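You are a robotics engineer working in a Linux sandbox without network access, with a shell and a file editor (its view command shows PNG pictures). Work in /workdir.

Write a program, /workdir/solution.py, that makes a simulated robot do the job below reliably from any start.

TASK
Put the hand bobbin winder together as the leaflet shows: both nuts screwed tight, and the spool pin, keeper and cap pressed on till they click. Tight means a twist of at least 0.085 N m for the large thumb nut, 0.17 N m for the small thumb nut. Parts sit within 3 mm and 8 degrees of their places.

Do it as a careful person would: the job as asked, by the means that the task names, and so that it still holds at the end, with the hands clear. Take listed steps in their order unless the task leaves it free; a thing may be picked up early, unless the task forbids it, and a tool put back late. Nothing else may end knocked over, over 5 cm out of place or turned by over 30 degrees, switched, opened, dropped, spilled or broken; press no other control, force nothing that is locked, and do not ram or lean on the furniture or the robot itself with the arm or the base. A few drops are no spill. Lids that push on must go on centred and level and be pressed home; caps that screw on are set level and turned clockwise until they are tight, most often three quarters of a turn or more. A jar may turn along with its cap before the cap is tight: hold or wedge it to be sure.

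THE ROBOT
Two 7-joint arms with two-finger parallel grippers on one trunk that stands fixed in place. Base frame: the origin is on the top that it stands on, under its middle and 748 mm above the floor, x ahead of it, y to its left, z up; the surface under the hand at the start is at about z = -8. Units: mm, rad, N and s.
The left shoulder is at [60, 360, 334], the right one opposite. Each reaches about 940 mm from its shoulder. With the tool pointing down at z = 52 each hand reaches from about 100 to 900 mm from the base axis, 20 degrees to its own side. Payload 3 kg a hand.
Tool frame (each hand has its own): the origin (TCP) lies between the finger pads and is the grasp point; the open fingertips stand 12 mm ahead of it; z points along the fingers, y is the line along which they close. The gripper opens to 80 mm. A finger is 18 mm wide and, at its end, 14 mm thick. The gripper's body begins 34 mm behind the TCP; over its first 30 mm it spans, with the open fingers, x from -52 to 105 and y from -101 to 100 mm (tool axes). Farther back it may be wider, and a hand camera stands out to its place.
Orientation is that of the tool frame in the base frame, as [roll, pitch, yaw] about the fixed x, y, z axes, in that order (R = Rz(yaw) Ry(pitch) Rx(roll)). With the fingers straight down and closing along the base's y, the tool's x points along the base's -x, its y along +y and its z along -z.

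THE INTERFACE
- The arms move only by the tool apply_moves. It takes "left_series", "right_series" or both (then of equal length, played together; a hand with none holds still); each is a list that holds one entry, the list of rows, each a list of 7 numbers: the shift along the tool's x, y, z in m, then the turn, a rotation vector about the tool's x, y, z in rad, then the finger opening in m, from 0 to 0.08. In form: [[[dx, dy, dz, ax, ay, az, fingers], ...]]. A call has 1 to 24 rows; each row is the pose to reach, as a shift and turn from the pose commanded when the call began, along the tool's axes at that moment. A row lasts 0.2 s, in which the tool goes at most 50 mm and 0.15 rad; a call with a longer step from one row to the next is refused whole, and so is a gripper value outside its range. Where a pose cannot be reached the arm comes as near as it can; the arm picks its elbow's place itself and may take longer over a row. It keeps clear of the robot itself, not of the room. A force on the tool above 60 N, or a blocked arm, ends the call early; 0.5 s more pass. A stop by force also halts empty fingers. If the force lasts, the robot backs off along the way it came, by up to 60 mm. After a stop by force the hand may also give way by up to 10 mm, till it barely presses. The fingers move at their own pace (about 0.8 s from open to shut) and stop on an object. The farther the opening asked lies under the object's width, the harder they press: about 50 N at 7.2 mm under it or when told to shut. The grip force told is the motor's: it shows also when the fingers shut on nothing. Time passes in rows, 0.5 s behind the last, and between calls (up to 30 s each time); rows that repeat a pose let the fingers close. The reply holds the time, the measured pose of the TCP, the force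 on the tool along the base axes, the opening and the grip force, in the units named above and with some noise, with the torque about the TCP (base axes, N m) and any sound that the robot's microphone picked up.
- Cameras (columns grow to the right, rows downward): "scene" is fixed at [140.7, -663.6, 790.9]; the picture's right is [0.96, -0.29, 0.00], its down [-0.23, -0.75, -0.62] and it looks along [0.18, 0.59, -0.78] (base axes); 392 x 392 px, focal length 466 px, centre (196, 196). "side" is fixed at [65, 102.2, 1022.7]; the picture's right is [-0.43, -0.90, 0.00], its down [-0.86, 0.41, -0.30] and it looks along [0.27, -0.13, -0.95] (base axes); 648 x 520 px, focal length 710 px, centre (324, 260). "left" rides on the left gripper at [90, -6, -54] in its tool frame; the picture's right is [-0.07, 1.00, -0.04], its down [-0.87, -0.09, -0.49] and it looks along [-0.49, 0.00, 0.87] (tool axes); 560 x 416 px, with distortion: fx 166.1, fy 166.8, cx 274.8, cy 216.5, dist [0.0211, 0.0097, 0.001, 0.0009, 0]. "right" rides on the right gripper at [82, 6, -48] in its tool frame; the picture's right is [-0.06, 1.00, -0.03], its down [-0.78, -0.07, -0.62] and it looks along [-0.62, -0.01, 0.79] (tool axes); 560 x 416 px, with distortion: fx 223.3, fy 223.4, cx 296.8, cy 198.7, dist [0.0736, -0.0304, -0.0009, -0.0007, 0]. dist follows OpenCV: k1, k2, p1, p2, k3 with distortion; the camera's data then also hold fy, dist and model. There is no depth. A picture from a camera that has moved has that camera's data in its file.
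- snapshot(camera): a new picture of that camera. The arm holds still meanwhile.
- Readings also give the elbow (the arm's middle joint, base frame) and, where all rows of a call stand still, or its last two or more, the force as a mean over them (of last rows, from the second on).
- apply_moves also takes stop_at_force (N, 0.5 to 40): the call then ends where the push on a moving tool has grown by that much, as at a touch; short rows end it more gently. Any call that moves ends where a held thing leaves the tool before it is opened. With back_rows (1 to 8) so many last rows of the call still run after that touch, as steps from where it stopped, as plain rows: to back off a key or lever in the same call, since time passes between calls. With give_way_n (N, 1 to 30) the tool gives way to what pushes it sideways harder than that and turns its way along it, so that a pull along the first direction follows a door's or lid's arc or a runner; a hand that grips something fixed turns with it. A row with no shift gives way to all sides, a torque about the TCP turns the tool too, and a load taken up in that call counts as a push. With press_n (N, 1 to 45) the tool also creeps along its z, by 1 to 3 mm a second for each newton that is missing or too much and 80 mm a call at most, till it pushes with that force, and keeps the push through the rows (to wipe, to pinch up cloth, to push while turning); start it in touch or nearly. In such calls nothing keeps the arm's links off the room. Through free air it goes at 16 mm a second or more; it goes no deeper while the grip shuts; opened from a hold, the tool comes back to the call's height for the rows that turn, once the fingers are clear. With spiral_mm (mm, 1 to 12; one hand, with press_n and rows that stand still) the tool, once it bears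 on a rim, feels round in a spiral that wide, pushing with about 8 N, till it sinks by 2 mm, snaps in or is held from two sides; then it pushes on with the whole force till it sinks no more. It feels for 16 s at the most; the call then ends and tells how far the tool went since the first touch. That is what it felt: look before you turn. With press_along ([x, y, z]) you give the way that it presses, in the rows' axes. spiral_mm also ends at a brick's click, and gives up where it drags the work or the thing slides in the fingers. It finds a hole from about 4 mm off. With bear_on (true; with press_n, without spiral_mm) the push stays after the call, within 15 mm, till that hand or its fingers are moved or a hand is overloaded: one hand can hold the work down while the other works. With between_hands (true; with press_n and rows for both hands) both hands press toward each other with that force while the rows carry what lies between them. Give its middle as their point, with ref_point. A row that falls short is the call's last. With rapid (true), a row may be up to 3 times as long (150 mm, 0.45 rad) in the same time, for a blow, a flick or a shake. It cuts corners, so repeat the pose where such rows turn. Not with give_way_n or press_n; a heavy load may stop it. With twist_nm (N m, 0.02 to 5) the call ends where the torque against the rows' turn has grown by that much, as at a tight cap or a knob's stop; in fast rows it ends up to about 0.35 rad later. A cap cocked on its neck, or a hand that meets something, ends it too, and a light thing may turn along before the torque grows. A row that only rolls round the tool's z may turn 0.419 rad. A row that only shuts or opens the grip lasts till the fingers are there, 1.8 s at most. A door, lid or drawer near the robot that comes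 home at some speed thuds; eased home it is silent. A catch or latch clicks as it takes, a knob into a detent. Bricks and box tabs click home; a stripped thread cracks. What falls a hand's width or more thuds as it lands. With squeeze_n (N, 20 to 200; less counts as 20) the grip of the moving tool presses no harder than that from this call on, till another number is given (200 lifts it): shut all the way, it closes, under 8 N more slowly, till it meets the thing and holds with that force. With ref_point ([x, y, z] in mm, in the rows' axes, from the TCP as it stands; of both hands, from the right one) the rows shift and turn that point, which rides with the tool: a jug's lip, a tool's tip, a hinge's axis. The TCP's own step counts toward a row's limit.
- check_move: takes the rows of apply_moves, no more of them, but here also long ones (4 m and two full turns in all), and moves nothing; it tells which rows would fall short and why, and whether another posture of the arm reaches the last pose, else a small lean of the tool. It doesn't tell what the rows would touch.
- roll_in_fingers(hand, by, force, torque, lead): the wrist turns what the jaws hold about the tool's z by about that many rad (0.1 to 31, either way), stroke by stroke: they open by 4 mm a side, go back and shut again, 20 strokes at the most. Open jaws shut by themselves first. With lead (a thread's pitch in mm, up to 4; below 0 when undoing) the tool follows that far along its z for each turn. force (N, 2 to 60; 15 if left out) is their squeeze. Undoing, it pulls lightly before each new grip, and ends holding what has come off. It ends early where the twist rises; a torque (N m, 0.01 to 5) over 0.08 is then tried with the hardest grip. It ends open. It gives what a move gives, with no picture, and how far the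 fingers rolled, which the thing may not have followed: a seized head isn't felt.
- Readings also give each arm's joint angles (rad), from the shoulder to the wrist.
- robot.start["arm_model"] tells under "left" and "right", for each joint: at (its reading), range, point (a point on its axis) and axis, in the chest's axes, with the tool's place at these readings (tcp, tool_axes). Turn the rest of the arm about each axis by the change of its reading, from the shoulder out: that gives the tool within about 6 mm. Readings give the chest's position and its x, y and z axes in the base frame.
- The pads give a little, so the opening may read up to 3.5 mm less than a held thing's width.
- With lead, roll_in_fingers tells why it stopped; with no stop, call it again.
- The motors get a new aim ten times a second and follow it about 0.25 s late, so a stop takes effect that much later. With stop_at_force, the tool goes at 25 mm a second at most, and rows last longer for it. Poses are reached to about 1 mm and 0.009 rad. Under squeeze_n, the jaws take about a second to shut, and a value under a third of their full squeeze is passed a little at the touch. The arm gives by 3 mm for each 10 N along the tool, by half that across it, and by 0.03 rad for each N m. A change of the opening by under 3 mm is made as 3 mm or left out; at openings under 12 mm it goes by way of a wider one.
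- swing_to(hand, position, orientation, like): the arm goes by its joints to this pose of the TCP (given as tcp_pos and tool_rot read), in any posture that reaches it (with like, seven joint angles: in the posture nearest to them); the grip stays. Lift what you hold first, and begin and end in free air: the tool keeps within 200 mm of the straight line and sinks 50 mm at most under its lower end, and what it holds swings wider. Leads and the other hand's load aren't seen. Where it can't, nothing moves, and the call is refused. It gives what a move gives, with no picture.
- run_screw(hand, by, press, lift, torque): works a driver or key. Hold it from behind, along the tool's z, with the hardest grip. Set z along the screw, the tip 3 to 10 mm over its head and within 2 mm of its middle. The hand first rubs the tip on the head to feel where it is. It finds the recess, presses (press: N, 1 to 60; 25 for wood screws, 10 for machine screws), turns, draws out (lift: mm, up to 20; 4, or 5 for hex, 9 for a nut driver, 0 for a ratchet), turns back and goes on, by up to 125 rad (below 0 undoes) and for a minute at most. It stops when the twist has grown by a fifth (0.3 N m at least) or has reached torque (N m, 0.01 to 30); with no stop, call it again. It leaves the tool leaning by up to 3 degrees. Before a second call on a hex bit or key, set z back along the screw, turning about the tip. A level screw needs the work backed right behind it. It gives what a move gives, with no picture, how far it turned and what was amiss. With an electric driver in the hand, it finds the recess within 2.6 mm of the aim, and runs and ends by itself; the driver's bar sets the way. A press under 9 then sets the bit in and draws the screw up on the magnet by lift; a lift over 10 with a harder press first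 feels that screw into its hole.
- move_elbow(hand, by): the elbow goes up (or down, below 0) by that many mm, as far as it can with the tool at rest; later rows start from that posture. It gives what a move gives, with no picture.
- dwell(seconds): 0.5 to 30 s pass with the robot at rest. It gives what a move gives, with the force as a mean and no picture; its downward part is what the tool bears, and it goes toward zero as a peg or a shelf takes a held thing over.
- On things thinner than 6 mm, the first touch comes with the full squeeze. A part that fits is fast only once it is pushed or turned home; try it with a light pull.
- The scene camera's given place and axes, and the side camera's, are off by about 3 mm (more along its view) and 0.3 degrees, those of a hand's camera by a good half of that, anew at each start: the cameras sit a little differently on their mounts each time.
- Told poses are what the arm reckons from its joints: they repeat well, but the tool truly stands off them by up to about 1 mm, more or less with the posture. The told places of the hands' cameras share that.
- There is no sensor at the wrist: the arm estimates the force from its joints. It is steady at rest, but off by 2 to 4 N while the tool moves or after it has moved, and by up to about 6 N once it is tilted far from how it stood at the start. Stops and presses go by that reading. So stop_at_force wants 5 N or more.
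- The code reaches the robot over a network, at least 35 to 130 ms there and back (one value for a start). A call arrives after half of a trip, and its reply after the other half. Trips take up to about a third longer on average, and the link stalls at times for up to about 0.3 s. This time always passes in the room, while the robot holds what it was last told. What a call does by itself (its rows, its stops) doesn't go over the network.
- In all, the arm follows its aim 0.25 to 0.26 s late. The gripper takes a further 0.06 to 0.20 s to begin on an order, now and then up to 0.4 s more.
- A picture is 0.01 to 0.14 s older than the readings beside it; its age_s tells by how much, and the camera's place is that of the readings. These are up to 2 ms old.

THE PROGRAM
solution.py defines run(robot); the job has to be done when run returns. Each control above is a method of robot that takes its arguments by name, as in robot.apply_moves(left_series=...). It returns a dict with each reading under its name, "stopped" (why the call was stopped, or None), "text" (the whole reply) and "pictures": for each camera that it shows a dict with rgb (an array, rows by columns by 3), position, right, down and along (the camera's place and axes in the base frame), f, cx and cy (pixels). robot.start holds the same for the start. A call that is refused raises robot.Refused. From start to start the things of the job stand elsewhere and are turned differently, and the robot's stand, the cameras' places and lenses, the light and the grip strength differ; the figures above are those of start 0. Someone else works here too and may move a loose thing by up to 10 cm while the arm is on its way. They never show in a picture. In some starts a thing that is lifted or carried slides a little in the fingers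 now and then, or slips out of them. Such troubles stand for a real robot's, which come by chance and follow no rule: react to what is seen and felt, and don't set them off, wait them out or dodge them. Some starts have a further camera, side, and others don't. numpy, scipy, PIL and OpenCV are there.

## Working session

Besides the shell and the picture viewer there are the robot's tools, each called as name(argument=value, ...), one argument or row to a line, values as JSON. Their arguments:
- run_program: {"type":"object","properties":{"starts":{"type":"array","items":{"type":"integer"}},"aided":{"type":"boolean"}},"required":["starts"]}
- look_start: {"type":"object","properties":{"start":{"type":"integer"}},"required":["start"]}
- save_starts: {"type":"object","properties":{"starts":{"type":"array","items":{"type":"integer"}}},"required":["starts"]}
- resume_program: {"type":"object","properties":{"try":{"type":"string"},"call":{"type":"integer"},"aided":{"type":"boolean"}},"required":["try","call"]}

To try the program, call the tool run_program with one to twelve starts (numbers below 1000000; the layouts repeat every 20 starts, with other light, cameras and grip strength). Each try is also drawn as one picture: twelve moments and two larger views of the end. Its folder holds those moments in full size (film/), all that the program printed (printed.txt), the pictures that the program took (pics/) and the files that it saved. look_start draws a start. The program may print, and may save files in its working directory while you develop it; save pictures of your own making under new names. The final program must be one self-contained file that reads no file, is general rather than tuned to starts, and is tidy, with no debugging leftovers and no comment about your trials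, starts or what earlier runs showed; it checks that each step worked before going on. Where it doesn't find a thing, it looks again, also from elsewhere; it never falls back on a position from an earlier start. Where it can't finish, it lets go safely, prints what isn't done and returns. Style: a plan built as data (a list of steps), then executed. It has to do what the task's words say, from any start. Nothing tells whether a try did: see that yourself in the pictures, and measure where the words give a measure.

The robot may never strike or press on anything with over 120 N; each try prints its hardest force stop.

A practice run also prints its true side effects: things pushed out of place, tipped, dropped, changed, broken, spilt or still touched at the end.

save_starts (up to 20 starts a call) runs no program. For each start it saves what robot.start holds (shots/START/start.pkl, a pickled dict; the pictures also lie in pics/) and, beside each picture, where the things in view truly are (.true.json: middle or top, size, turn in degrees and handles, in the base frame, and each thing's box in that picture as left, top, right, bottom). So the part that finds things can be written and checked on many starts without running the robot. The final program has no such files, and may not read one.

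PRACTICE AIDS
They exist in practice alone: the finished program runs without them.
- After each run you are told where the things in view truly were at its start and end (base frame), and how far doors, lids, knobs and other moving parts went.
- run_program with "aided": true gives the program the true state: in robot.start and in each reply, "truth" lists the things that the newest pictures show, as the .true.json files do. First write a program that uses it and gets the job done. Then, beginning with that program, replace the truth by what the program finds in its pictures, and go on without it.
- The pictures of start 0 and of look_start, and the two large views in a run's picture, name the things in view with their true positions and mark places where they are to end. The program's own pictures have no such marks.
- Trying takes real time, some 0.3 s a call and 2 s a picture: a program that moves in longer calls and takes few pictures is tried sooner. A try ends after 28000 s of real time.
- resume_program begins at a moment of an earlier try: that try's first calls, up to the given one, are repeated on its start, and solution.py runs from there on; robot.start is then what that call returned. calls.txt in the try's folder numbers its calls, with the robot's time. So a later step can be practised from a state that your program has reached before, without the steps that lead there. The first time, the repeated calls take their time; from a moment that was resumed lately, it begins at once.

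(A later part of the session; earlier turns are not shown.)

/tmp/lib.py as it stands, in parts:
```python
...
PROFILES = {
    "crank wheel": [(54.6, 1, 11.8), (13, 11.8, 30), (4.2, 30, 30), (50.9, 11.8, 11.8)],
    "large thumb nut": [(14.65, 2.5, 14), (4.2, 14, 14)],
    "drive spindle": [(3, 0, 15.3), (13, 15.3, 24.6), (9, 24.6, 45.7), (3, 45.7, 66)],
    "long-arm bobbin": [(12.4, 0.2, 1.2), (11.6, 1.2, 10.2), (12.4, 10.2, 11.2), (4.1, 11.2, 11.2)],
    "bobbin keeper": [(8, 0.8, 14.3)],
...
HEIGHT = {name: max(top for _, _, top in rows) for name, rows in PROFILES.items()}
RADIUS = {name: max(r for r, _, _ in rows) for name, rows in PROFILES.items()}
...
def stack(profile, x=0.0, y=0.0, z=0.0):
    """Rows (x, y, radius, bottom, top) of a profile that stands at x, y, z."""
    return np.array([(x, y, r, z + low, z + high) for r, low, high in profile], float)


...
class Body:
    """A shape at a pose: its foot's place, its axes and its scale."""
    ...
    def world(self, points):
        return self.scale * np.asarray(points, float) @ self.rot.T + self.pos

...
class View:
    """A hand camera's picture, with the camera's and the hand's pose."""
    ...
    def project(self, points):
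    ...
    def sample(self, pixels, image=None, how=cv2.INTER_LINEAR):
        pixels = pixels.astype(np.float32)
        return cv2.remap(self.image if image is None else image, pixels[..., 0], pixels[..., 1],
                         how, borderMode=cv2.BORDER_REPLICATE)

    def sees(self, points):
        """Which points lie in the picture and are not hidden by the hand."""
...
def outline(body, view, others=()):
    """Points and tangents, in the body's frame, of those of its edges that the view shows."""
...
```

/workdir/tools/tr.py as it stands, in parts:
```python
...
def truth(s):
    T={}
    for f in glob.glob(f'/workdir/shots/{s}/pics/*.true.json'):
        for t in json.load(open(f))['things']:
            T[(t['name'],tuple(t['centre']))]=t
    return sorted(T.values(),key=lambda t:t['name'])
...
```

run_program(
  starts=[28,29,30,31,32,33,34,35,36,37,38,39],
  aided=true,
)

```text
start 28: the program ran to its end; ended at 74 s after 56 calls; force stops 0; side effects: none; picture: runs/010_start28/film.png
truly, at the start (base frame, mm): crank wheel middle [446.0, -227.0, 20.0], turned 21.0 degrees; drive spindle middle [413.0, -36.0, 34.0], turned -62.0 degrees; long-arm bobbin middle [421.0, -364.0, 7.0], turned 26.0 degrees; tension disc middle [321.0, 256.0, 16.0], turned -95.0 degrees; tension disc middle [314.0, 324.0, 16.0], turned -98.0 degrees; tension spring middle [261.0, 361.0, 10.0], turned -101.0 degrees; large spool middle [444.0, 201.0, 32.0], turned 71.0 degrees; large thumb nut middle [322.0, -376.0, 9.0], turned -20.0 degrees; bobbin keeper middle [362.0, -346.0, 9.0], turned 38.0 degrees; small thumb nut middle [268.0, 263.0, 9.0], turned -140.0 degrees; spool pin middle [462.0, 369.0, 8.0], turned 71.0 degrees; spool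 cap middle [309.0, -157.0, 10.0], turned -57.0 degrees; bobbin winder leaflet middle [620.0, 30.0, 125.0], turned -84.0 degrees; project board middle [347.0, 2.0, 6.0], turned -84.0 degrees; winder base middle [313.0, -2.0, 40.0], turned -84.0 degrees
truly, at the end (base frame, mm): crank wheel middle [446.0, -227.0, 20.0], turned 21.0 degrees; drive spindle middle [413.0, -36.0, 34.0], turned -62.0 degrees; long-arm bobbin middle [421.0, -364.0, 7.0], turned 26.0 degrees; tension disc middle [321.0, 256.0, 16.0], turned -95.0 degrees; tension disc middle [314.0, 324.0, 16.0], turned -98.0 degrees; tension spring middle [261.0, 361.0, 10.0], turned -101.0 degrees; large spool middle [444.0, 201.0, 32.0], turned 71.0 degrees; large thumb nut middle [322.0, -376.0, 9.0], turned -20.0 degrees; bobbin keeper middle [362.0, -346.0, 9.0], turned 38.0 degrees; small thumb nut middle [268.0, 263.0, 9.0], turned -140.0 degrees; spool pin middle [462.0, 369.0, 8.0], turned 71.0 degrees; spool cap middle [309.0, -157.0, 10.0], turned -57.0 degrees
truly, parts that move: door lever turns from 0 (shut) to 40 (open) degrees: -0 at the start, -0 to -0 on the way, -0 at the end
cal left [312.67  -1.94   2.27] 0.9778138987142295 0.8962381482124329 [-0.93 -1.51  2.79 -0.2   0.18 -0.14]
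cal right [312.67  -1.99   1.18] 0.9807088319645576 0.8653375506401062 [ 0.61 -2.11 -0.6  -0.34 -0.1  -0.  ]
74.0

start 29: the program ran to its end; ended at 73 s after 56 calls; force stops 0; side effects: none; picture: runs/010_start29/film.png
truly, at the start (base frame, mm): crank wheel middle [462.0, -222.0, 21.0], turned -121.0 degrees; drive spindle middle [319.0, 61.0, 35.0], turned 25.0 degrees; long-arm bobbin middle [505.0, -318.0, 8.0], turned -136.0 degrees; tension disc middle [318.0, 167.0, 17.0], turned -65.0 degrees; tension disc middle [312.0, 235.0, 17.0], turned -100.0 degrees; tension spring middle [460.0, -402.0, 11.0], turned 27.0 degrees; large spool middle [471.0, 84.0, 33.0], turned -130.0 degrees; large thumb nut middle [373.0, -417.0, 10.0], turned -98.0 degrees; bobbin keeper middle [396.0, 223.0, 10.0], turned 91.0 degrees; small thumb nut middle [278.0, 208.0, 10.0], turned 150.0 degrees; spool pin middle [240.0, 260.0, 15.0], turned 43.0 degrees; spool cap middle [505.0, -396.0, 11.0], turned 135.0 degrees; bobbin winder leaflet middle [616.0, -56.0, 126.0], turned -84.0 degrees; project board middle [342.0, -83.0, 7.0], turned -84.0 degrees; winder base middle [309.0, -86.0, 40.0], turned -84.0 degrees
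truly, at the end (base frame, mm): crank wheel middle [462.0, -222.0, 21.0], turned -121.0 degrees; drive spindle middle [319.0, 61.0, 35.0], turned 25.0 degrees; long-arm bobbin middle [505.0, -318.0, 8.0], turned -136.0 degrees; tension disc middle [318.0, 167.0, 17.0], turned -65.0 degrees; tension disc middle [312.0, 235.0, 17.0], turned -100.0 degrees; tension spring middle [460.0, -402.0, 11.0], turned 27.0 degrees; large spool middle [471.0, 84.0, 33.0], turned -130.0 degrees; large thumb nut middle [373.0, -417.0, 10.0], turned -98.0 degrees; bobbin keeper middle [396.0, 223.0, 10.0], turned 91.0 degrees; small thumb nut middle [278.0, 208.0, 10.0], turned 150.0 degrees; spool pin middle [240.0, 260.0, 15.0], turned 43.0 degrees; spool cap middle [505.0, -396.0, 11.0], turned 135.0 degrees
truly, parts that move: door lever turns from 0 (shut) to 40 (open) degrees: -0 at the start, -0 to -0 on the way, -0 at the end
cal left [308.67 -85.96   2.18] 0.9693999342025331 0.8296345472335815 [-0.05 -1.35  0.91 -0.1   0.41 -0.33]
cal right [308.79 -85.07   0.59] 0.9742273117368956 0.8546438217163086 [-0.06  0.93  0.25  0.03  0.21  0.41]
72.5

start 30: the program ran to its end; ended at 69 s after 56 calls; force stops 0; side effects: none; picture: runs/010_start30/film.png
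truly, at the start (base frame, mm): crank wheel middle [428.0, -258.0, 18.0], turned -70.0 degrees; drive spindle middle [502.0, 132.0, 32.0], turned 60.0 degrees; long-arm bobbin middle [307.0, 242.0, 5.0], turned -109.0 degrees; tension disc middle [368.0, 196.0, 14.0], turned -75.0 degrees; tension disc middle [363.0, 262.0, 14.0], turned -92.0 degrees; tension spring middle [512.0, 225.0, 8.0], turned -18.0 degrees; large spool middle [467.0, 14.0, 30.0], turned 50.0 degrees; large thumb nut middle [535.0, -255.0, 7.0], turned -171.0 degrees; bobbin keeper middle [327.0, -261.0, 7.0], turned -94.0 degrees; small thumb nut middle [482.0, -383.0, 7.0], turned 10.0 degrees; spool pin middle [414.0, 368.0, 9.0], turned 98.0 degrees; spool cap middle [547.0, -390.0, 8.0], turned -91.0 degrees; bobbin winder leaflet middle [662.0, -28.0, 123.0], turned -85.0 degrees; project board middle [388.0, -50.0, 4.0], turned -85.0 degrees; winder base middle [355.0, -53.0, 37.0], turned -85.0 degrees
truly, at the end (base frame, mm): crank wheel middle [428.0, -258.0, 18.0], turned -70.0 degrees; drive spindle middle [502.0, 132.0, 32.0], turned 60.0 degrees; long-arm bobbin middle [307.0, 242.0, 5.0], turned -109.0 degrees; tension disc middle [368.0, 196.0, 14.0], turned -75.0 degrees; tension disc middle [363.0, 262.0, 14.0], turned -92.0 degrees; tension spring middle [512.0, 225.0, 8.0], turned -18.0 degrees; large spool middle [467.0, 14.0, 30.0], turned 50.0 degrees; large thumb nut middle [535.0, -255.0, 7.0], turned -171.0 degrees; bobbin keeper middle [327.0, -261.0, 7.0], turned -94.0 degrees; small thumb nut middle [482.0, -383.0, 7.0], turned 10.0 degrees; spool pin middle [414.0, 368.0, 9.0], turned 98.0 degrees; spool cap middle [547.0, -390.0, 8.0], turned -91.0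 degrees; door lever middle [733.0, 862.0, 271.0], turned to -0.0 degrees (shut 0.0, open 40.0)
truly, parts that move: door lever turns from 0 (shut) to 40 (open) degrees: -0 at the start, -0 to -0 on the way, -0 at the end
cal left [355.5  -52.83  -1.11] 0.950945869384705 0.8590450882911682 [ 0.13  2.49  0.09 -0.03  0.2   0.3 ]
cal right [355.14 -53.39  -0.04] 0.9488137997091347 0.8260065317153931 [ 0.92 -1.35 -4.45 -0.08  0.13 -0.1 ]
69.5

start 31: the program ran to its end; ended at 71 s after 56 calls; force stops 0; side effects: none; picture: runs/010_start31/film.png
truly, at the start (base frame, mm): crank wheel middle [437.0, -206.0, 17.0], turned 68.0 degrees; drive spindle middle [385.0, 155.0, 31.0], turned -146.0 degrees; long-arm bobbin middle [414.0, 263.0, 5.0], turned 30.0 degrees; tension disc middle [371.0, 246.0, 14.0], turned 111.0 degrees; tension disc middle [369.0, 312.0, 14.0], turned 108.0 degrees; tension spring middle [379.0, 377.0, 8.0], turned -132.0 degrees; large spool middle [488.0, 100.0, 29.0], turned 63.0 degrees; large thumb nut middle [469.0, -389.0, 7.0], turned 128.0 degrees; bobbin keeper middle [511.0, -378.0, 7.0], turned 20.0 degrees; small thumb nut middle [293.0, -149.0, 7.0], turned 106.0 degrees; spool pin middle [481.0, 356.0, 12.0], turned -21.0 degrees; spool cap middle [309.0, -342.0, 8.0], turned -139.0 degrees; bobbin winder leaflet middle [650.0, 6.0, 123.0], turned -89.0 degrees; project board middle [375.0, 1.0, 4.0], turned -89.0 degrees; winder base middle [342.0, 0.0, 37.0], turned -89.0 degrees
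truly, at the end (base frame, mm): crank wheel middle [437.0, -206.0, 17.0], turned 68.0 degrees; drive spindle middle [385.0, 155.0, 31.0], turned -146.0 degrees; long-arm bobbin middle [414.0, 263.0, 5.0], turned 30.0 degrees; tension disc middle [371.0, 246.0, 14.0], turned 111.0 degrees; tension disc middle [369.0, 312.0, 14.0], turned 108.0 degrees; tension spring middle [379.0, 377.0, 8.0], turned -132.0 degrees; large spool middle [488.0, 100.0, 29.0], turned 63.0 degrees; large thumb nut middle [469.0, -389.0, 7.0], turned 128.0 degrees; bobbin keeper middle [511.0, -378.0, 7.0], turned 20.0 degrees; small thumb nut middle [293.0, -149.0, 7.0], turned 106.0 degrees; spool pin middle [481.0, 356.0, 12.0], turned -21.0 degrees; spool cap middle [309.0, -342.0, 8.0], turned -139.0 degrees
cal left [342.69  -0.04  -1.11] 0.9452062000406467 0.8947418928146362 [ 1.35  1.4  -2.07 -0.18 -0.07 -0.29]
cal right [342.43   0.35  -0.13] 0.9429593190430355 0.8551725149154663 [ 1.05  0.57 -0.19 -0.09  0.45 -0.09]
70.9

start 32: the program ran to its end; ended at 72 s after 56 calls; force stops 0; side effects: none; picture: runs/010_start32/film.png
truly, at the start (base frame, mm): crank wheel middle [421.0, -139.0, 25.0], turned 30.0 degrees; drive spindle middle [425.0, 4.0, 39.0], turned -76.0 degrees; long-arm bobbin middle [314.0, 409.0, 13.0], turned -33.0 degrees; tension disc middle [304.0, 300.0, 21.0], turned 108.0 degrees; tension disc middle [299.0, 366.0, 21.0], turned 79.0 degrees; tension spring middle [238.0, 203.0, 15.0], turned -115.0 degrees; large spool middle [447.0, 96.0, 37.0], turned 58.0 degrees; large thumb nut middle [344.0, -294.0, 14.0], turned -42.0 degrees; bobbin keeper middle [477.0, -242.0, 14.0], turned 54.0 degrees; small thumb nut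 middle [409.0, -249.0, 14.0], turned 120.0 degrees; spool pin middle [445.0, 315.0, 14.0], turned -60.0 degrees; spool cap middle [318.0, -153.0, 15.0], turned 54.0 degrees; bobbin winder leaflet middle [598.0, 74.0, 130.0], turned -85.0 degrees; project board middle [324.0, 51.0, 12.0], turned -85.0 degrees; winder base middle [291.0, 49.0, 44.0], turned -85.0 degrees
truly, at the end (base frame, mm): crank wheel middle [421.0, -139.0, 25.0], turned 30.0 degrees; drive spindle middle [425.0, 4.0, 39.0], turned -76.0 degrees; long-arm bobbin middle [314.0, 409.0, 13.0], turned -33.0 degrees; tension disc middle [304.0, 300.0, 21.0], turned 108.0 degrees; tension disc middle [299.0, 366.0, 21.0], turned 79.0 degrees; tension spring middle [238.0, 203.0, 15.0], turned -115.0 degrees; large spool middle [447.0, 96.0, 37.0], turned 58.0 degrees; large thumb nut middle [344.0, -294.0, 14.0], turned -42.0 degrees; bobbin keeper middle [477.0, -242.0, 14.0], turned 54.0 degrees; small thumb nut middle [409.0, -249.0, 14.0], turned 120.0 degrees; spool pin middle [445.0, 315.0, 14.0], turned -60.0 degrees; spool cap middle [318.0, -153.0, 15.0], turned 54.0 degrees; laundry tub middle [597.0, -834.0, 34.0], turned -81.0 degrees
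cal left [291.41  49.58   6.55] 0.9572655666325882 0.8044768571853638 [-0.54 -0.59  2.38 -0.23 -0.14 -0.42]
cal right [291.42  49.13   6.59] 0.9604374171201423 0.7404190301895142 [ 0.51  1.11  1.63  0.45 -0.2   0.32]
72.4

start 33: the program ran to its end; ended at 70 s after 56 calls; force stops 0; side effects: none; picture: runs/010_start33/film.png
truly, at the start (base frame, mm): crank wheel middle [487.0, -124.0, 22.0], turned 0.0 degrees; drive spindle middle [443.0, 152.0, 36.0], turned -2.0 degrees; long-arm bobbin middle [480.0, 369.0, 10.0], turned -72.0 degrees; tension disc middle [380.0, 318.0, 19.0], turned -84.0 degrees; tension disc middle [377.0, 384.0, 19.0], turned -84.0 degrees; tension spring middle [456.0, 453.0, 12.0], turned 100.0 degrees; large spool middle [500.0, 184.0, 34.0], turned -43.0 degrees; large thumb nut middle [316.0, -298.0, 11.0], turned 24.0 degrees; bobbin keeper middle [414.0, -283.0, 12.0], turned -9.0 degrees; small thumb nut middle [493.0, -314.0, 11.0], turned 162.0 degrees; spool pin middle [425.0, 433.0, 17.0], turned -22.0 degrees; spool cap middle [500.0, -272.0, 13.0], turned -68.0 degrees; bobbin winder leaflet middle [666.0, 76.0, 128.0], turned -88.0 degrees; project board middle [391.0, 69.0, 9.0], turned -87.0 degrees; winder base middle [358.0, 68.0, 42.0], turned -87.0 degrees
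truly, at the end (base frame, mm): crank wheel middle [487.0, -124.0, 22.0], turned 0.0 degrees; drive spindle middle [443.0, 152.0, 36.0], turned -2.0 degrees; long-arm bobbin middle [480.0, 369.0, 10.0], turned -72.0 degrees; tension disc middle [380.0, 318.0, 19.0], turned -84.0 degrees; tension disc middle [377.0, 384.0, 19.0], turned -84.0 degrees; tension spring middle [456.0, 453.0, 12.0], turned 100.0 degrees; large spool middle [500.0, 184.0, 34.0], turned -43.0 degrees; large thumb nut middle [316.0, -298.0, 11.0], turned 24.0 degrees; bobbin keeper middle [414.0, -283.0, 12.0], turned -9.0 degrees; small thumb nut middle [493.0, -314.0, 11.0], turned 162.0 degrees; spool pin middle [425.0, 433.0, 17.0], turned -22.0 degrees; spool cap middle [500.0, -272.0, 13.0], turned -68.0 degrees; laundry tub middle [631.0, -826.0, 28.0], turned -83.0 degrees
cal left [357.92  67.82   4.09] 0.9568710804349572 0.8476273417472839 [-1.53  0.98  2.38 -0.23  0.08 -0.  ]
cal right [357.92  67.83   4.39] 0.9556821683039619 0.8557077050209045 [-0.66 -0.42  1.74 -0.18  0.07  0.13]
69.9

start 34: the program ran to its end; ended at 71 s after 56 calls; force stops 0; side effects: none; picture: runs/010_start34/film.png
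truly, at the start (base frame, mm): crank wheel middle [424.0, -263.0, 24.0], turned 18.0 degrees; drive spindle middle [466.0, -30.0, 38.0], turned -174.0 degrees; long-arm bobbin middle [370.0, -472.0, 11.0], turned 11.0 degrees; tension disc middle [341.0, 179.0, 20.0], turned -73.0 degrees; tension disc middle [335.0, 246.0, 20.0], turned -87.0 degrees; tension spring middle [241.0, 226.0, 14.0], turned 27.0 degrees; large spool middle [487.0, 35.0, 36.0], turned -49.0 degrees; large thumb nut middle [310.0, -293.0, 13.0], turned -28.0 degrees; bobbin keeper middle [490.0, -415.0, 13.0], turned 5.0 degrees; small thumb nut middle [250.0, 285.0, 13.0], turned 173.0 degrees; spool pin middle [565.0, 330.0, 9.0], turned -148.0 degrees; spool cap middle [340.0, -393.0, 14.0], turned 49.0 degrees; bobbin winder leaflet middle [636.0, -57.0, 129.0], turned -85.0 degrees; project board middle [363.0, -71.0, 10.0], turned -85.0 degrees; winder base middle [329.0, -74.0, 43.0], turned -85.0 degrees
truly, at the end (base frame, mm): crank wheel middle [424.0, -263.0, 24.0], turned 18.0 degrees; drive spindle middle [466.0, -30.0, 38.0], turned -174.0 degrees; long-arm bobbin middle [370.0, -472.0, 11.0], turned 11.0 degrees; tension disc middle [341.0, 179.0, 20.0], turned -73.0 degrees; tension disc middle [335.0, 246.0, 20.0], turned -87.0 degrees; tension spring middle [241.0, 226.0, 14.0], turned 27.0 degrees; large spool middle [487.0, 35.0, 36.0], turned -49.0 degrees; large thumb nut middle [310.0, -293.0, 13.0], turned -28.0 degrees; bobbin keeper middle [490.0, -415.0, 13.0], turned 5.0 degrees; small thumb nut middle [250.0, 285.0, 13.0], turned 173.0 degrees; spool pin middle [565.0, 330.0, 9.0], turned -148.0 degrees; spool cap middle [340.0, -393.0, 14.0], turned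 49.0 degrees
truly, parts that move: door lever turns from 0 (shut) to 40 (open) degrees: -0 at the start, -0 to -0 on the way, -0 at the end
cal left [329.54 -74.88   6.02] 0.9633374939020761 0.8445577621459961 [ 1.08  1.02  0.54 -0.25 -0.08 -0.01]
cal right [328.96 -73.99   5.47] 0.9670811740658668 0.8296939730644226 [-0.02  1.25 -1.25  0.31  0.09  0.05]
70.8

start 35: the program ran to its end; ended at 71 s after 56 calls; force stops 0; side effects: none; picture: runs/010_start35/film.png
truly, at the start (base frame, mm): crank wheel middle [392.0, -269.0, 19.0], turned -161.0 degrees; drive spindle middle [445.0, -103.0, 32.0], turned 2.0 degrees; long-arm bobbin middle [249.0, -319.0, 6.0], turned -135.0 degrees; tension disc middle [349.0, 196.0, 15.0], turned -105.0 degrees; tension disc middle [355.0, 262.0, 15.0], turned 94.0 degrees; tension spring middle [297.0, -388.0, 9.0], turned 91.0 degrees; large spool middle [458.0, 26.0, 30.0], turned 22.0 degrees; large thumb nut middle [236.0, -387.0, 8.0], turned -128.0 degrees; bobbin keeper middle [343.0, 308.0, 8.0], turned -173.0 degrees; small thumb nut middle [526.0, 177.0, -1.0], turned 175.0 degrees; spool pin middle [425.0, 241.0, 13.0], turned 34.0 degrees; spool cap middle [427.0, -409.0, 9.0], turned -16.0 degrees; bobbin winder leaflet middle [599.0, -73.0, 125.0], turned -95.0 degrees; project board middle [326.0, -47.0, 6.0], turned -95.0 degrees; winder base middle [293.0, -44.0, 38.0], turned -95.0 degrees
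truly, at the end (base frame, mm): crank wheel middle [392.0, -269.0, 19.0], turned -161.0 degrees; drive spindle middle [445.0, -103.0, 32.0], turned 2.0 degrees; long-arm bobbin middle [249.0, -319.0, 6.0], turned -135.0 degrees; tension disc middle [349.0, 196.0, 15.0], turned -105.0 degrees; tension disc middle [355.0, 262.0, 15.0], turned 94.0 degrees; tension spring middle [297.0, -388.0, 9.0], turned 91.0 degrees; large spool middle [458.0, 26.0, 30.0], turned 22.0 degrees; large thumb nut middle [236.0, -387.0, 8.0], turned -128.0 degrees; small thumb nut middle [526.0, 177.0, -1.0], turned 175.0 degrees; spool pin middle [425.0, 241.0, 13.0], turned 34.0 degrees; spool cap middle [427.0, -409.0, 9.0], turned -16.0 degrees; laundry tub middle [438.0, -967.0, 28.0], turned -91.0 degrees
cal left [292.88 -43.55   1.06] 0.9380579927908885 0.7799726128578186 [-1.07  0.06  0.13  0.15  0.33 -0.02]
cal right [292.46 -43.8    2.03] 0.9356675115760043 0.7479454874992371 [-1.76 -0.69  0.85  0.05  0.06  0.19]
71.4

start 36: the program ran to its end; ended at 70 s after 56 calls; force stops 0; side effects: none; picture: runs/010_start36/film.png
truly, at the start (base frame, mm): crank wheel middle [452.0, -194.0, 19.0], turned -46.0 degrees; drive spindle middle [485.0, -44.0, 33.0], turned 142.0 degrees; long-arm bobbin middle [287.0, 272.0, 6.0], turned 84.0 degrees; tension disc middle [343.0, 274.0, 15.0], turned 100.0 degrees; tension disc middle [337.0, 342.0, 15.0], turned 85.0 degrees; tension spring middle [453.0, -348.0, 9.0], turned 101.0 degrees; large spool middle [456.0, 126.0, 31.0], turned -160.0 degrees; large thumb nut middle [309.0, -210.0, 8.0], turned -58.0 degrees; bobbin keeper middle [403.0, 426.0, 8.0], turned -62.0 degrees; small thumb nut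 middle [312.0, -336.0, 8.0], turned 79.0 degrees; spool pin middle [485.0, 360.0, 10.0], turned 58.0 degrees; spool cap middle [513.0, -312.0, 9.0], turned 129.0 degrees; bobbin winder leaflet middle [638.0, 45.0, 124.0], turned -85.0 degrees; project board middle [364.0, 22.0, 5.0], turned -85.0 degrees; winder base middle [330.0, 19.0, 39.0], turned -85.0 degrees
truly, at the end (base frame, mm): crank wheel middle [452.0, -194.0, 19.0], turned -46.0 degrees; drive spindle middle [485.0, -44.0, 33.0], turned 142.0 degrees; long-arm bobbin middle [287.0, 272.0, 6.0], turned 84.0 degrees; tension disc middle [343.0, 274.0, 15.0], turned 100.0 degrees; tension disc middle [337.0, 342.0, 15.0], turned 85.0 degrees; tension spring middle [453.0, -348.0, 9.0], turned 101.0 degrees; large spool middle [456.0, 126.0, 31.0], turned -160.0 degrees; large thumb nut middle [309.0, -210.0, 8.0], turned -58.0 degrees; bobbin keeper middle [403.0, 426.0, 8.0], turned -62.0 degrees; small thumb nut middle [312.0, -336.0, 8.0], turned 79.0 degrees; spool pin middle [485.0, 360.0, 10.0], turned 58.0 degrees; spool cap middle [513.0, -312.0, 9.0], turned 129.0 degrees
cal left [329.64  19.41  -0.52] 0.9734425153753175 0.8310605883598328 [ 2.59  1.24 -3.97 -0.16 -0.19  0.35]
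cal right [329.86  19.16   0.86] 0.971739674531228 0.8301779627799988 [-0.31  0.75 -0.5  -0.09  0.18  0.15]
70.2

start 37: the program ran to its end; ended at 72 s after 56 calls; force stops 0; side effects: none; picture: runs/010_start37/film.png
truly, at the start (base frame, mm): crank wheel middle [391.0, -175.0, 18.0], turned 102.0 degrees; drive spindle middle [497.0, 75.0, 32.0], turned 160.0 degrees; long-arm bobbin middle [475.0, 340.0, 5.0], turned -87.0 degrees; tension disc middle [373.0, 293.0, 14.0], turned -80.0 degrees; tension disc middle [379.0, 360.0, 14.0], turned -84.0 degrees; tension spring middle [464.0, 437.0, 8.0], turned -65.0 degrees; large spool middle [452.0, 119.0, 30.0], turned -67.0 degrees; large thumb nut middle [400.0, -338.0, 7.0], turned 144.0 degrees; bobbin keeper middle [238.0, -236.0, 7.0], turned -75.0 degrees; small thumb nut middle [237.0, -293.0, 7.0], turned -49.0 degrees; spool pin middle [345.0, 446.0, 9.0], turned 121.0 degrees; spool cap middle [310.0, -205.0, 8.0], turned 91.0 degrees; bobbin winder leaflet middle [622.0, 3.0, 123.0], turned -95.0 degrees; project board middle [352.0, 46.0, 4.0], turned -95.0 degrees; winder base middle [319.0, 48.0, 37.0], turned -95.0 degrees
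truly, at the end (base frame, mm): crank wheel middle [391.0, -175.0, 18.0], turned 102.0 degrees; drive spindle middle [497.0, 75.0, 32.0], turned 160.0 degrees; long-arm bobbin middle [475.0, 340.0, 5.0], turned -87.0 degrees; tension disc middle [373.0, 293.0, 14.0], turned -80.0 degrees; tension disc middle [379.0, 360.0, 14.0], turned -84.0 degrees; tension spring middle [464.0, 437.0, 8.0], turned -65.0 degrees; large spool middle [452.0, 119.0, 30.0], turned -67.0 degrees; large thumb nut middle [400.0, -338.0, 7.0], turned 144.0 degrees; bobbin keeper middle [238.0, -236.0, 7.0], turned -75.0 degrees; small thumb nut middle [237.0, -293.0, 7.0], turned -49.0 degrees; spool pin middle [345.0, 446.0, 9.0], turned 121.0 degrees; spool cap middle [310.0, -205.0, 8.0], turned 91.0 degrees; laundry tub middle [474.0, -873.0, 25.0], turned -91.0 degrees
cal left [318.9   48.39   0.24] 0.9532715952676932 0.8915905952453613 [-0.25  2.19  0.8  -0.14 -0.09  0.01]
cal right [318.79  47.69  -0.26] 0.9498646470615071 0.8692827820777893 [ 0.55  1.7   0.03 -0.13 -0.06  0.48]
72.1

start 38: the program ran to its end; ended at 76 s after 56 calls; force stops 0; side effects: none; picture: runs/010_start38/film.png
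truly, at the start (base frame, mm): crank wheel middle [437.0, -196.0, 24.0], turned -84.0 degrees; drive spindle middle [498.0, -18.0, 38.0], turned -97.0 degrees; long-arm bobbin middle [440.0, 280.0, 11.0], turned -16.0 degrees; tension disc middle [394.0, 281.0, 20.0], turned 105.0 degrees; tension disc middle [397.0, 350.0, 20.0], turned 98.0 degrees; tension spring middle [418.0, 382.0, 14.0], turned -127.0 degrees; large spool middle [505.0, 153.0, 36.0], turned 69.0 degrees; large thumb nut middle [341.0, -367.0, 13.0], turned 92.0 degrees; bobbin keeper middle [542.0, -259.0, 3.0], turned 53.0 degrees; small thumb nut middle [458.0, -316.0, 13.0], turned -90.0 degrees; spool pin middle [480.0, 426.0, 12.0], turned -76.0 degrees; spool cap middle [311.0, -290.0, 14.0], turned 134.0 degrees; bobbin winder leaflet middle [657.0, 10.0, 128.0], turned -93.0 degrees; winder base middle [347.0, 24.0, 44.0], turned -93.0 degrees; project board middle [382.0, 22.0, 10.0], turned -93.0 degrees
truly, at the end (base frame, mm): crank wheel middle [437.0, -196.0, 24.0], turned -84.0 degrees; drive spindle middle [498.0, -18.0, 38.0], turned -97.0 degrees; long-arm bobbin middle [440.0, 280.0, 11.0], turned -16.0 degrees; tension disc middle [394.0, 281.0, 20.0], turned 105.0 degrees; tension disc middle [397.0, 350.0, 20.0], turned 98.0 degrees; tension spring middle [418.0, 382.0, 14.0], turned -127.0 degrees; large spool middle [505.0, 153.0, 36.0], turned 69.0 degrees; large thumb nut middle [341.0, -367.0, 13.0], turned 92.0 degrees; bobbin keeper middle [542.0, -259.0, 3.0], turned 53.0 degrees; small thumb nut middle [458.0, -316.0, 13.0], turned -90.0 degrees; spool pin middle [480.0, 426.0, 12.0], turned -76.0 degrees; spool cap middle [311.0, -290.0, 14.0], turned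 134.0 degrees; laundry tub middle [540.0, -891.0, 32.0], turned -89.0 degrees
cal left [347.45  24.23   5.27] 0.991908904596824 0.851226270198822 [-1.05 -1.76 -0.52 -0.29  0.03  0.04]
cal right [347.79  23.96   5.85] 0.9890760897634019 0.8695496916770935 [-1.68  0.45  0.09 -0.07  0.12  0.13]
76.3

start 39: the program ran to its end; ended at 77 s after 56 calls; force stops 0; side effects: none; picture: runs/010_start39/film.png
truly, at the start (base frame, mm): crank wheel middle [403.0, -311.0, 22.0], turned 127.0 degrees; drive spindle middle [480.0, -101.0, 35.0], turned 70.0 degrees; long-arm bobbin middle [333.0, 262.0, 10.0], turned 48.0 degrees; tension disc middle [365.0, 163.0, 18.0], turned -89.0 degrees; tension disc middle [369.0, 228.0, 18.0], turned -112.0 degrees; tension spring middle [434.0, -395.0, 12.0], turned 83.0 degrees; large spool middle [477.0, 13.0, 33.0], turned -32.0 degrees; large thumb nut middle [437.0, -454.0, 11.0], turned 51.0 degrees; bobbin keeper middle [400.0, 260.0, 12.0], turned 83.0 degrees; small thumb nut middle [306.0, -296.0, 11.0], turned 27.0 degrees; spool pin middle [486.0, 168.0, 17.0], turned 32.0 degrees; spool cap middle [317.0, -457.0, 12.0], turned 71.0 degrees; bobbin winder leaflet middle [618.0, -109.0, 128.0], turned -92.0 degrees; project board middle [350.0, -79.0, 9.0], turned -94.0 degrees; winder base middle [317.0, -77.0, 41.0], turned -94.0 degrees
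truly, at the end (base frame, mm): crank wheel middle [403.0, -311.0, 22.0], turned 127.0 degrees; drive spindle middle [480.0, -101.0, 35.0], turned 70.0 degrees; long-arm bobbin middle [333.0, 262.0, 10.0], turned 48.0 degrees; tension disc middle [365.0, 163.0, 18.0], turned -89.0 degrees; tension disc middle [369.0, 228.0, 18.0], turned -112.0 degrees; tension spring middle [434.0, -395.0, 12.0], turned 83.0 degrees; large spool middle [477.0, 13.0, 33.0], turned -32.0 degrees; large thumb nut middle [437.0, -454.0, 11.0], turned 51.0 degrees; bobbin keeper middle [400.0, 260.0, 12.0], turned 83.0 degrees; small thumb nut middle [306.0, -296.0, 11.0], turned 27.0 degrees; spool pin middle [486.0, 168.0, 17.0], turned 32.0 degrees; spool cap middle [317.0, -457.0, 12.0], turned 71.0 degrees
cal left [316.77 -76.14   4.03] 0.9296273064858182 0.8536417484283447 [ 0.61  1.21  2.52 -0.27 -0.12  0.16]
cal right [317.26 -76.14   4.14] 0.9299376550008966 0.8548845648765564 [ 1.11  0.64 -1.57 -0.31  0.59 -0.21]
76.9
```

```bash
cd /workdir && cat > tools/data.py <<'E'
import sys,glob,pickle,os,time
sys.path[:0]=['/tmp','/workdir/tools']
os.system('cat /workdir/src/[a-y]_*.py > /tmp/lib_%d.py && mv /tmp/lib_%d.py /tmp/lib.py'%(os.getpid(),os.getpid()))
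sys.dont_write_bytecode=True
from lib import *
import lib,tr
np.set_printoptions(precision=2,suppress=True,linewidth=170)
def mkview(d):
    pic=dict(rgb=d['rgb'],f=d['focal'][0],fy=d['focal'][1],cx=d['centre'][0],cy=d['centre'][1],dist=d['dist'],position=d['told'][0],right=d['told'][1][:,0],down=d['told'][1][:,1],along=d['told'][1][:,2])
    v=View(pic,d['tcp'],d['tool'],d['opening'],np.zeros(6)); v.pos,v.axes=d['pos'],d['axes']; return v
def mkbody(b): return Body(b['name'],b['pos'],b['rot'],b['scale'],b['rows'])
def load(r): return [(n,mkbody(b),[mkview(v) for v in V]) for n,b,V in pickle.load(open(r+'/log.pkl','rb'))]
SURVEYS=sorted(glob.glob('/workdir/runs/009_*')+glob.glob('/workdir/runs/010_*'))
def survey(r):
    L=load(r); return L[0][2]+L[2][2],L[1][2]+L[3][2],L[1][1],pickle.load(open(r+'/truth.pkl','rb'))
def sheet(ims,n,f='/workdir/v/a.png'):
    ims=list(ims)
    while len(ims)%n: ims.append(ims[0]*0)
    cv2.imwrite(f,np.vstack([np.hstack(ims[i:i+n]) for i in range(0,len(ims),n)])[:,:,::-1])
def crop(v,p,half,size=80):
    q=v.project(np.array(p,float)); k=size/(2*half*v.focal[0]/np.linalg.norm(p-v.pos))
    M=np.array([[k,0,size/2-k*q[0]],[0,k,size/2-k*q[1]]]); return cv2.warpAffine(v.rgb,M,(size,size),flags=cv2.INTER_CUBIC)[::-1,::-1].copy()
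def overlay(v,P,pad=15,size=300):
    q=v.project(P); lo=q.min(0)-pad; hi=q.max(0)+pad; k=size/(hi-lo).max(); m=(lo+hi)/2
    M=np.array([[k,0,size/2-k*m[0]],[0,k,size/2-k*m[1]]])
    im=cv2.warpAffine(v.rgb,M,(size,size),flags=cv2.INTER_CUBIC); im=(255*(im/255.)**0.75).astype(np.uint8)
    for p in q*k+M[:,2]: im[min(size-1,int(round(p[1]))),min(size-1,int(round(p[0])))]=(0,255,0)
    return im[::-1,::-1].copy()
def show(b,v,size=300,others=()):
    P=outline(b,v,others)[0]
    return overlay(v,b.world(P),size=size) if len(P)>1 else np.zeros((size,size,3),np.uint8)
E
cat > /tmp/t.py <<'E'
import sys; sys.path[:0]=['/workdir/tools']
from data import *
ims=[]
names=[n for n in PROFILES if n!='holder']
D=[survey(r) for r in SURVEYS]
for n in names:
  for V,C,base,T in D:
    t=[t for t in T if t['name']==n][-1]; p=np.array(t['centre'],float)
    v=min([v for v in V if v.sees(p[None])[0]],key=lambda v:np.linalg.norm(v.pos-p))
    ims.append(crop(v,p,max(RADIUS[n]*1.3,HEIGHT[n]*.6,22),84))
sheet(ims,18)
V=D[2][0]; sheet([cv2.resize(v.rgb[::-1,::-1],None,fx=.7,fy=.7,interpolation=cv2.INTER_AREA) for v in V],4,'v/b.png')
E
python3 /tmp/t.py
```

```text
(no output)
```

View /workdir/v/a.png

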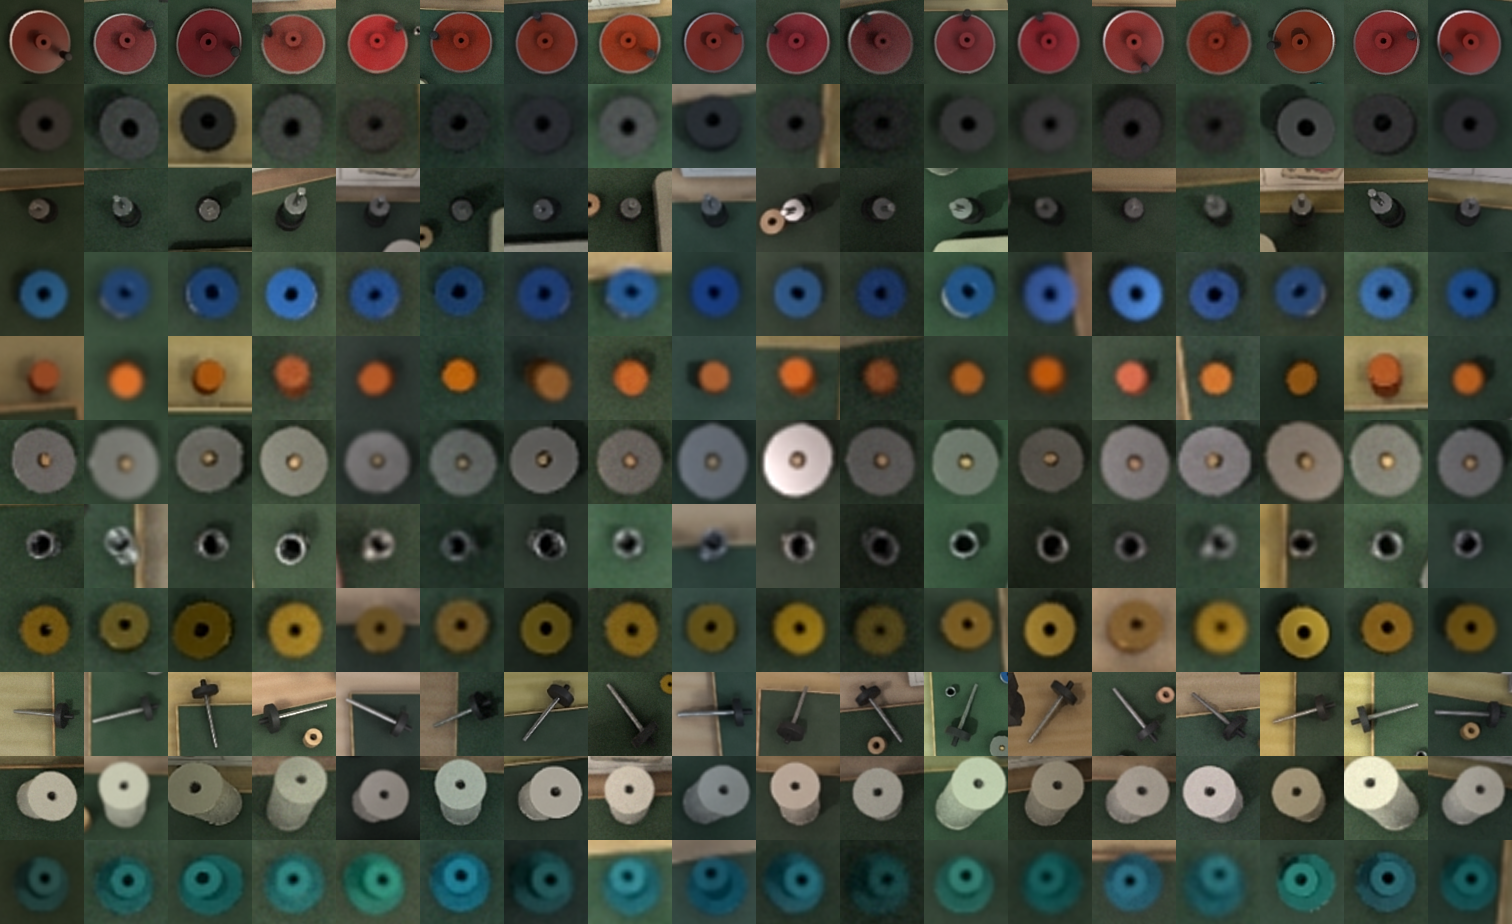

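View /workdir/v/b.png

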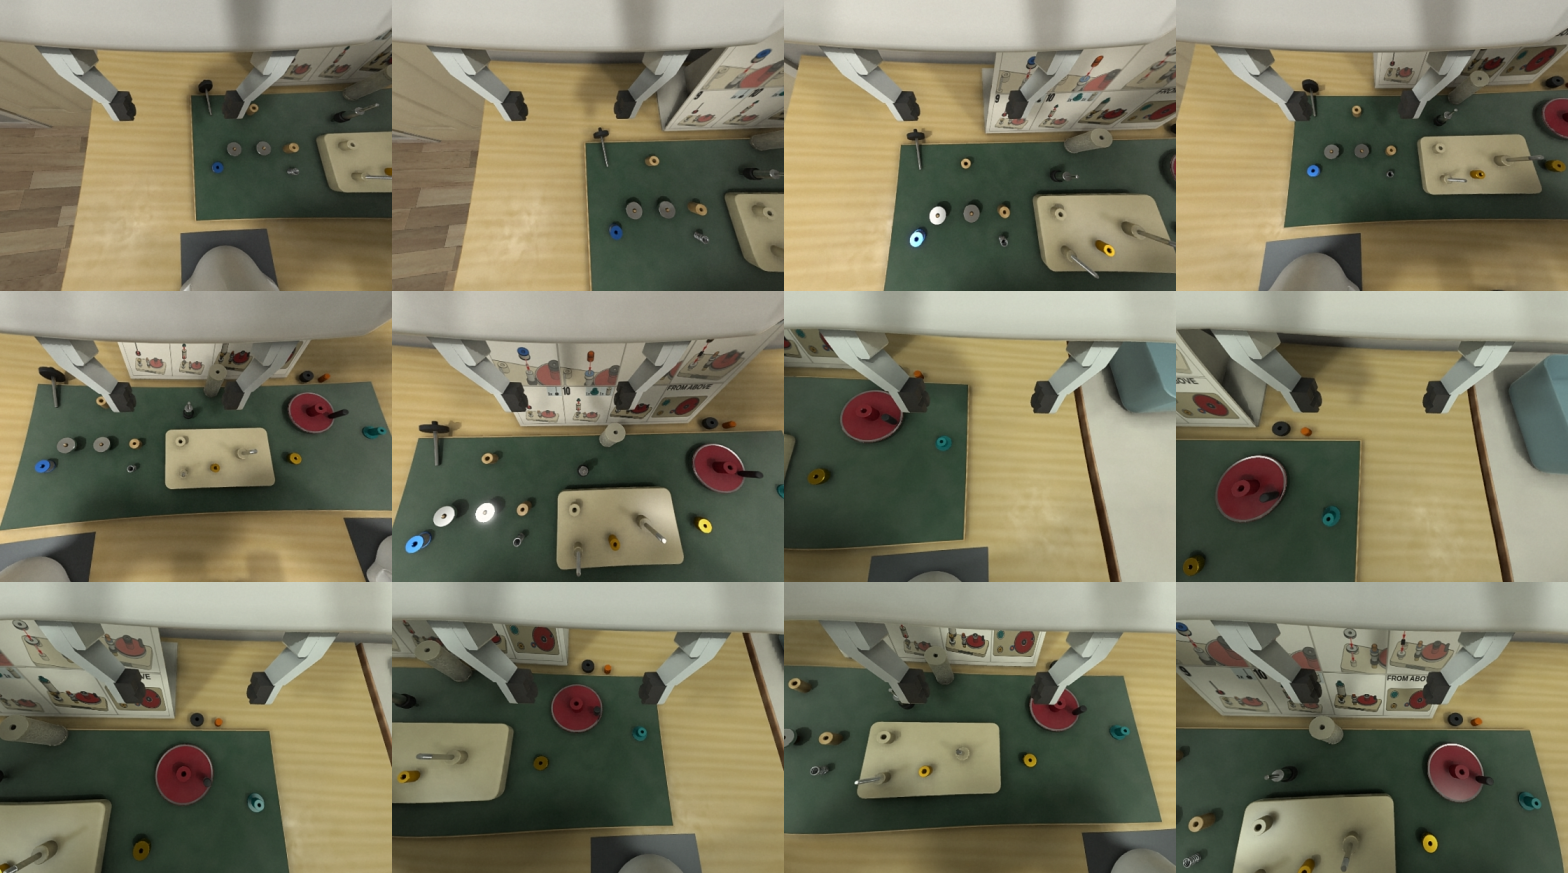

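```bash
cd /workdir && cat > /tmp/t.py <<'E'
import sys; sys.path[:0]=['/workdir/tools']
from data import *
def white(C,base):
    P=base.world([(x,y,21) for x in range(-100,101,20) for y in (-55,-10,15,55)])
    return np.median(np.vstack([v.sample(v.project(P)[None])[0][v.sees(P)] for v in C]),0)
def ortho(V,z,px=2):
    X,Y=np.meshgrid(np.arange(130,700,px),np.arange(-600,600,px),indexing='ij'); P=np.stack([X,Y,X*0+z],-1).astype(float)
    S=0;W=1e-9
    for v in V:
        d=P-v.pos; w=v.sees(P)*(-d[...,2]/np.linalg.norm(d,axis=-1))**8
        S=S+v.sample(v.project(P))*w[...,None]; W=W+w
    return S/W[...,None]
ims=[]
for r in SURVEYS[:12]:
    V,C,base,T=survey(r)
    for k in (0,6):
        w=white(C[k:k+6],base); print(w,end=' ')
        for v in V[k:k+6]: v.image=v.image/w*[170,165,140]
    t=time.time(); o=ortho(V,base.pos[2]+0); print(time.time()-t)
    ims.append(np.clip(o,0,255).astype(np.uint8)[::-1,::-1])
sheet(ims,3)
E
python3 /tmp/t.py
```

```text
[126.04 115.91  96.8 ] [126.43 107.41  81.51] 3.0352113246917725
[148.73 144.9  114.41] [155.73 158.44 129.44] 2.7333462238311768
[149.29 139.63 106.32] [144.   140.81 105.72] 2.4562947750091553
[172.96 164.   129.47] [175.16 172.62 138.  ] 2.3149962425231934
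[148.32 139.34 122.77] [212.   188.81 146.79] 2.323718309402466
[129.1  129.8  107.89] [127.65 131.12 108.28] 2.2013487815856934
[108.29 103.51  86.6 ] [136.59 136.26 126.26] 1.8585259914398193
[175.91 164.4  142.1 ] [164.84 166.28 138.78] 2.0839662551879883
[141.   145.5  138.84] [164.22 170.   162.88] 2.2871954441070557
[178.41 156.99 136.65] [169.04 160.75 134.03] 2.369926691055298
[118.5  107.39  94.23] [110.94 106.55  87.31] 2.235347032546997
[157.73 164.62 132.06] [171.06 160.66 140.96] 1.986548662185669
```

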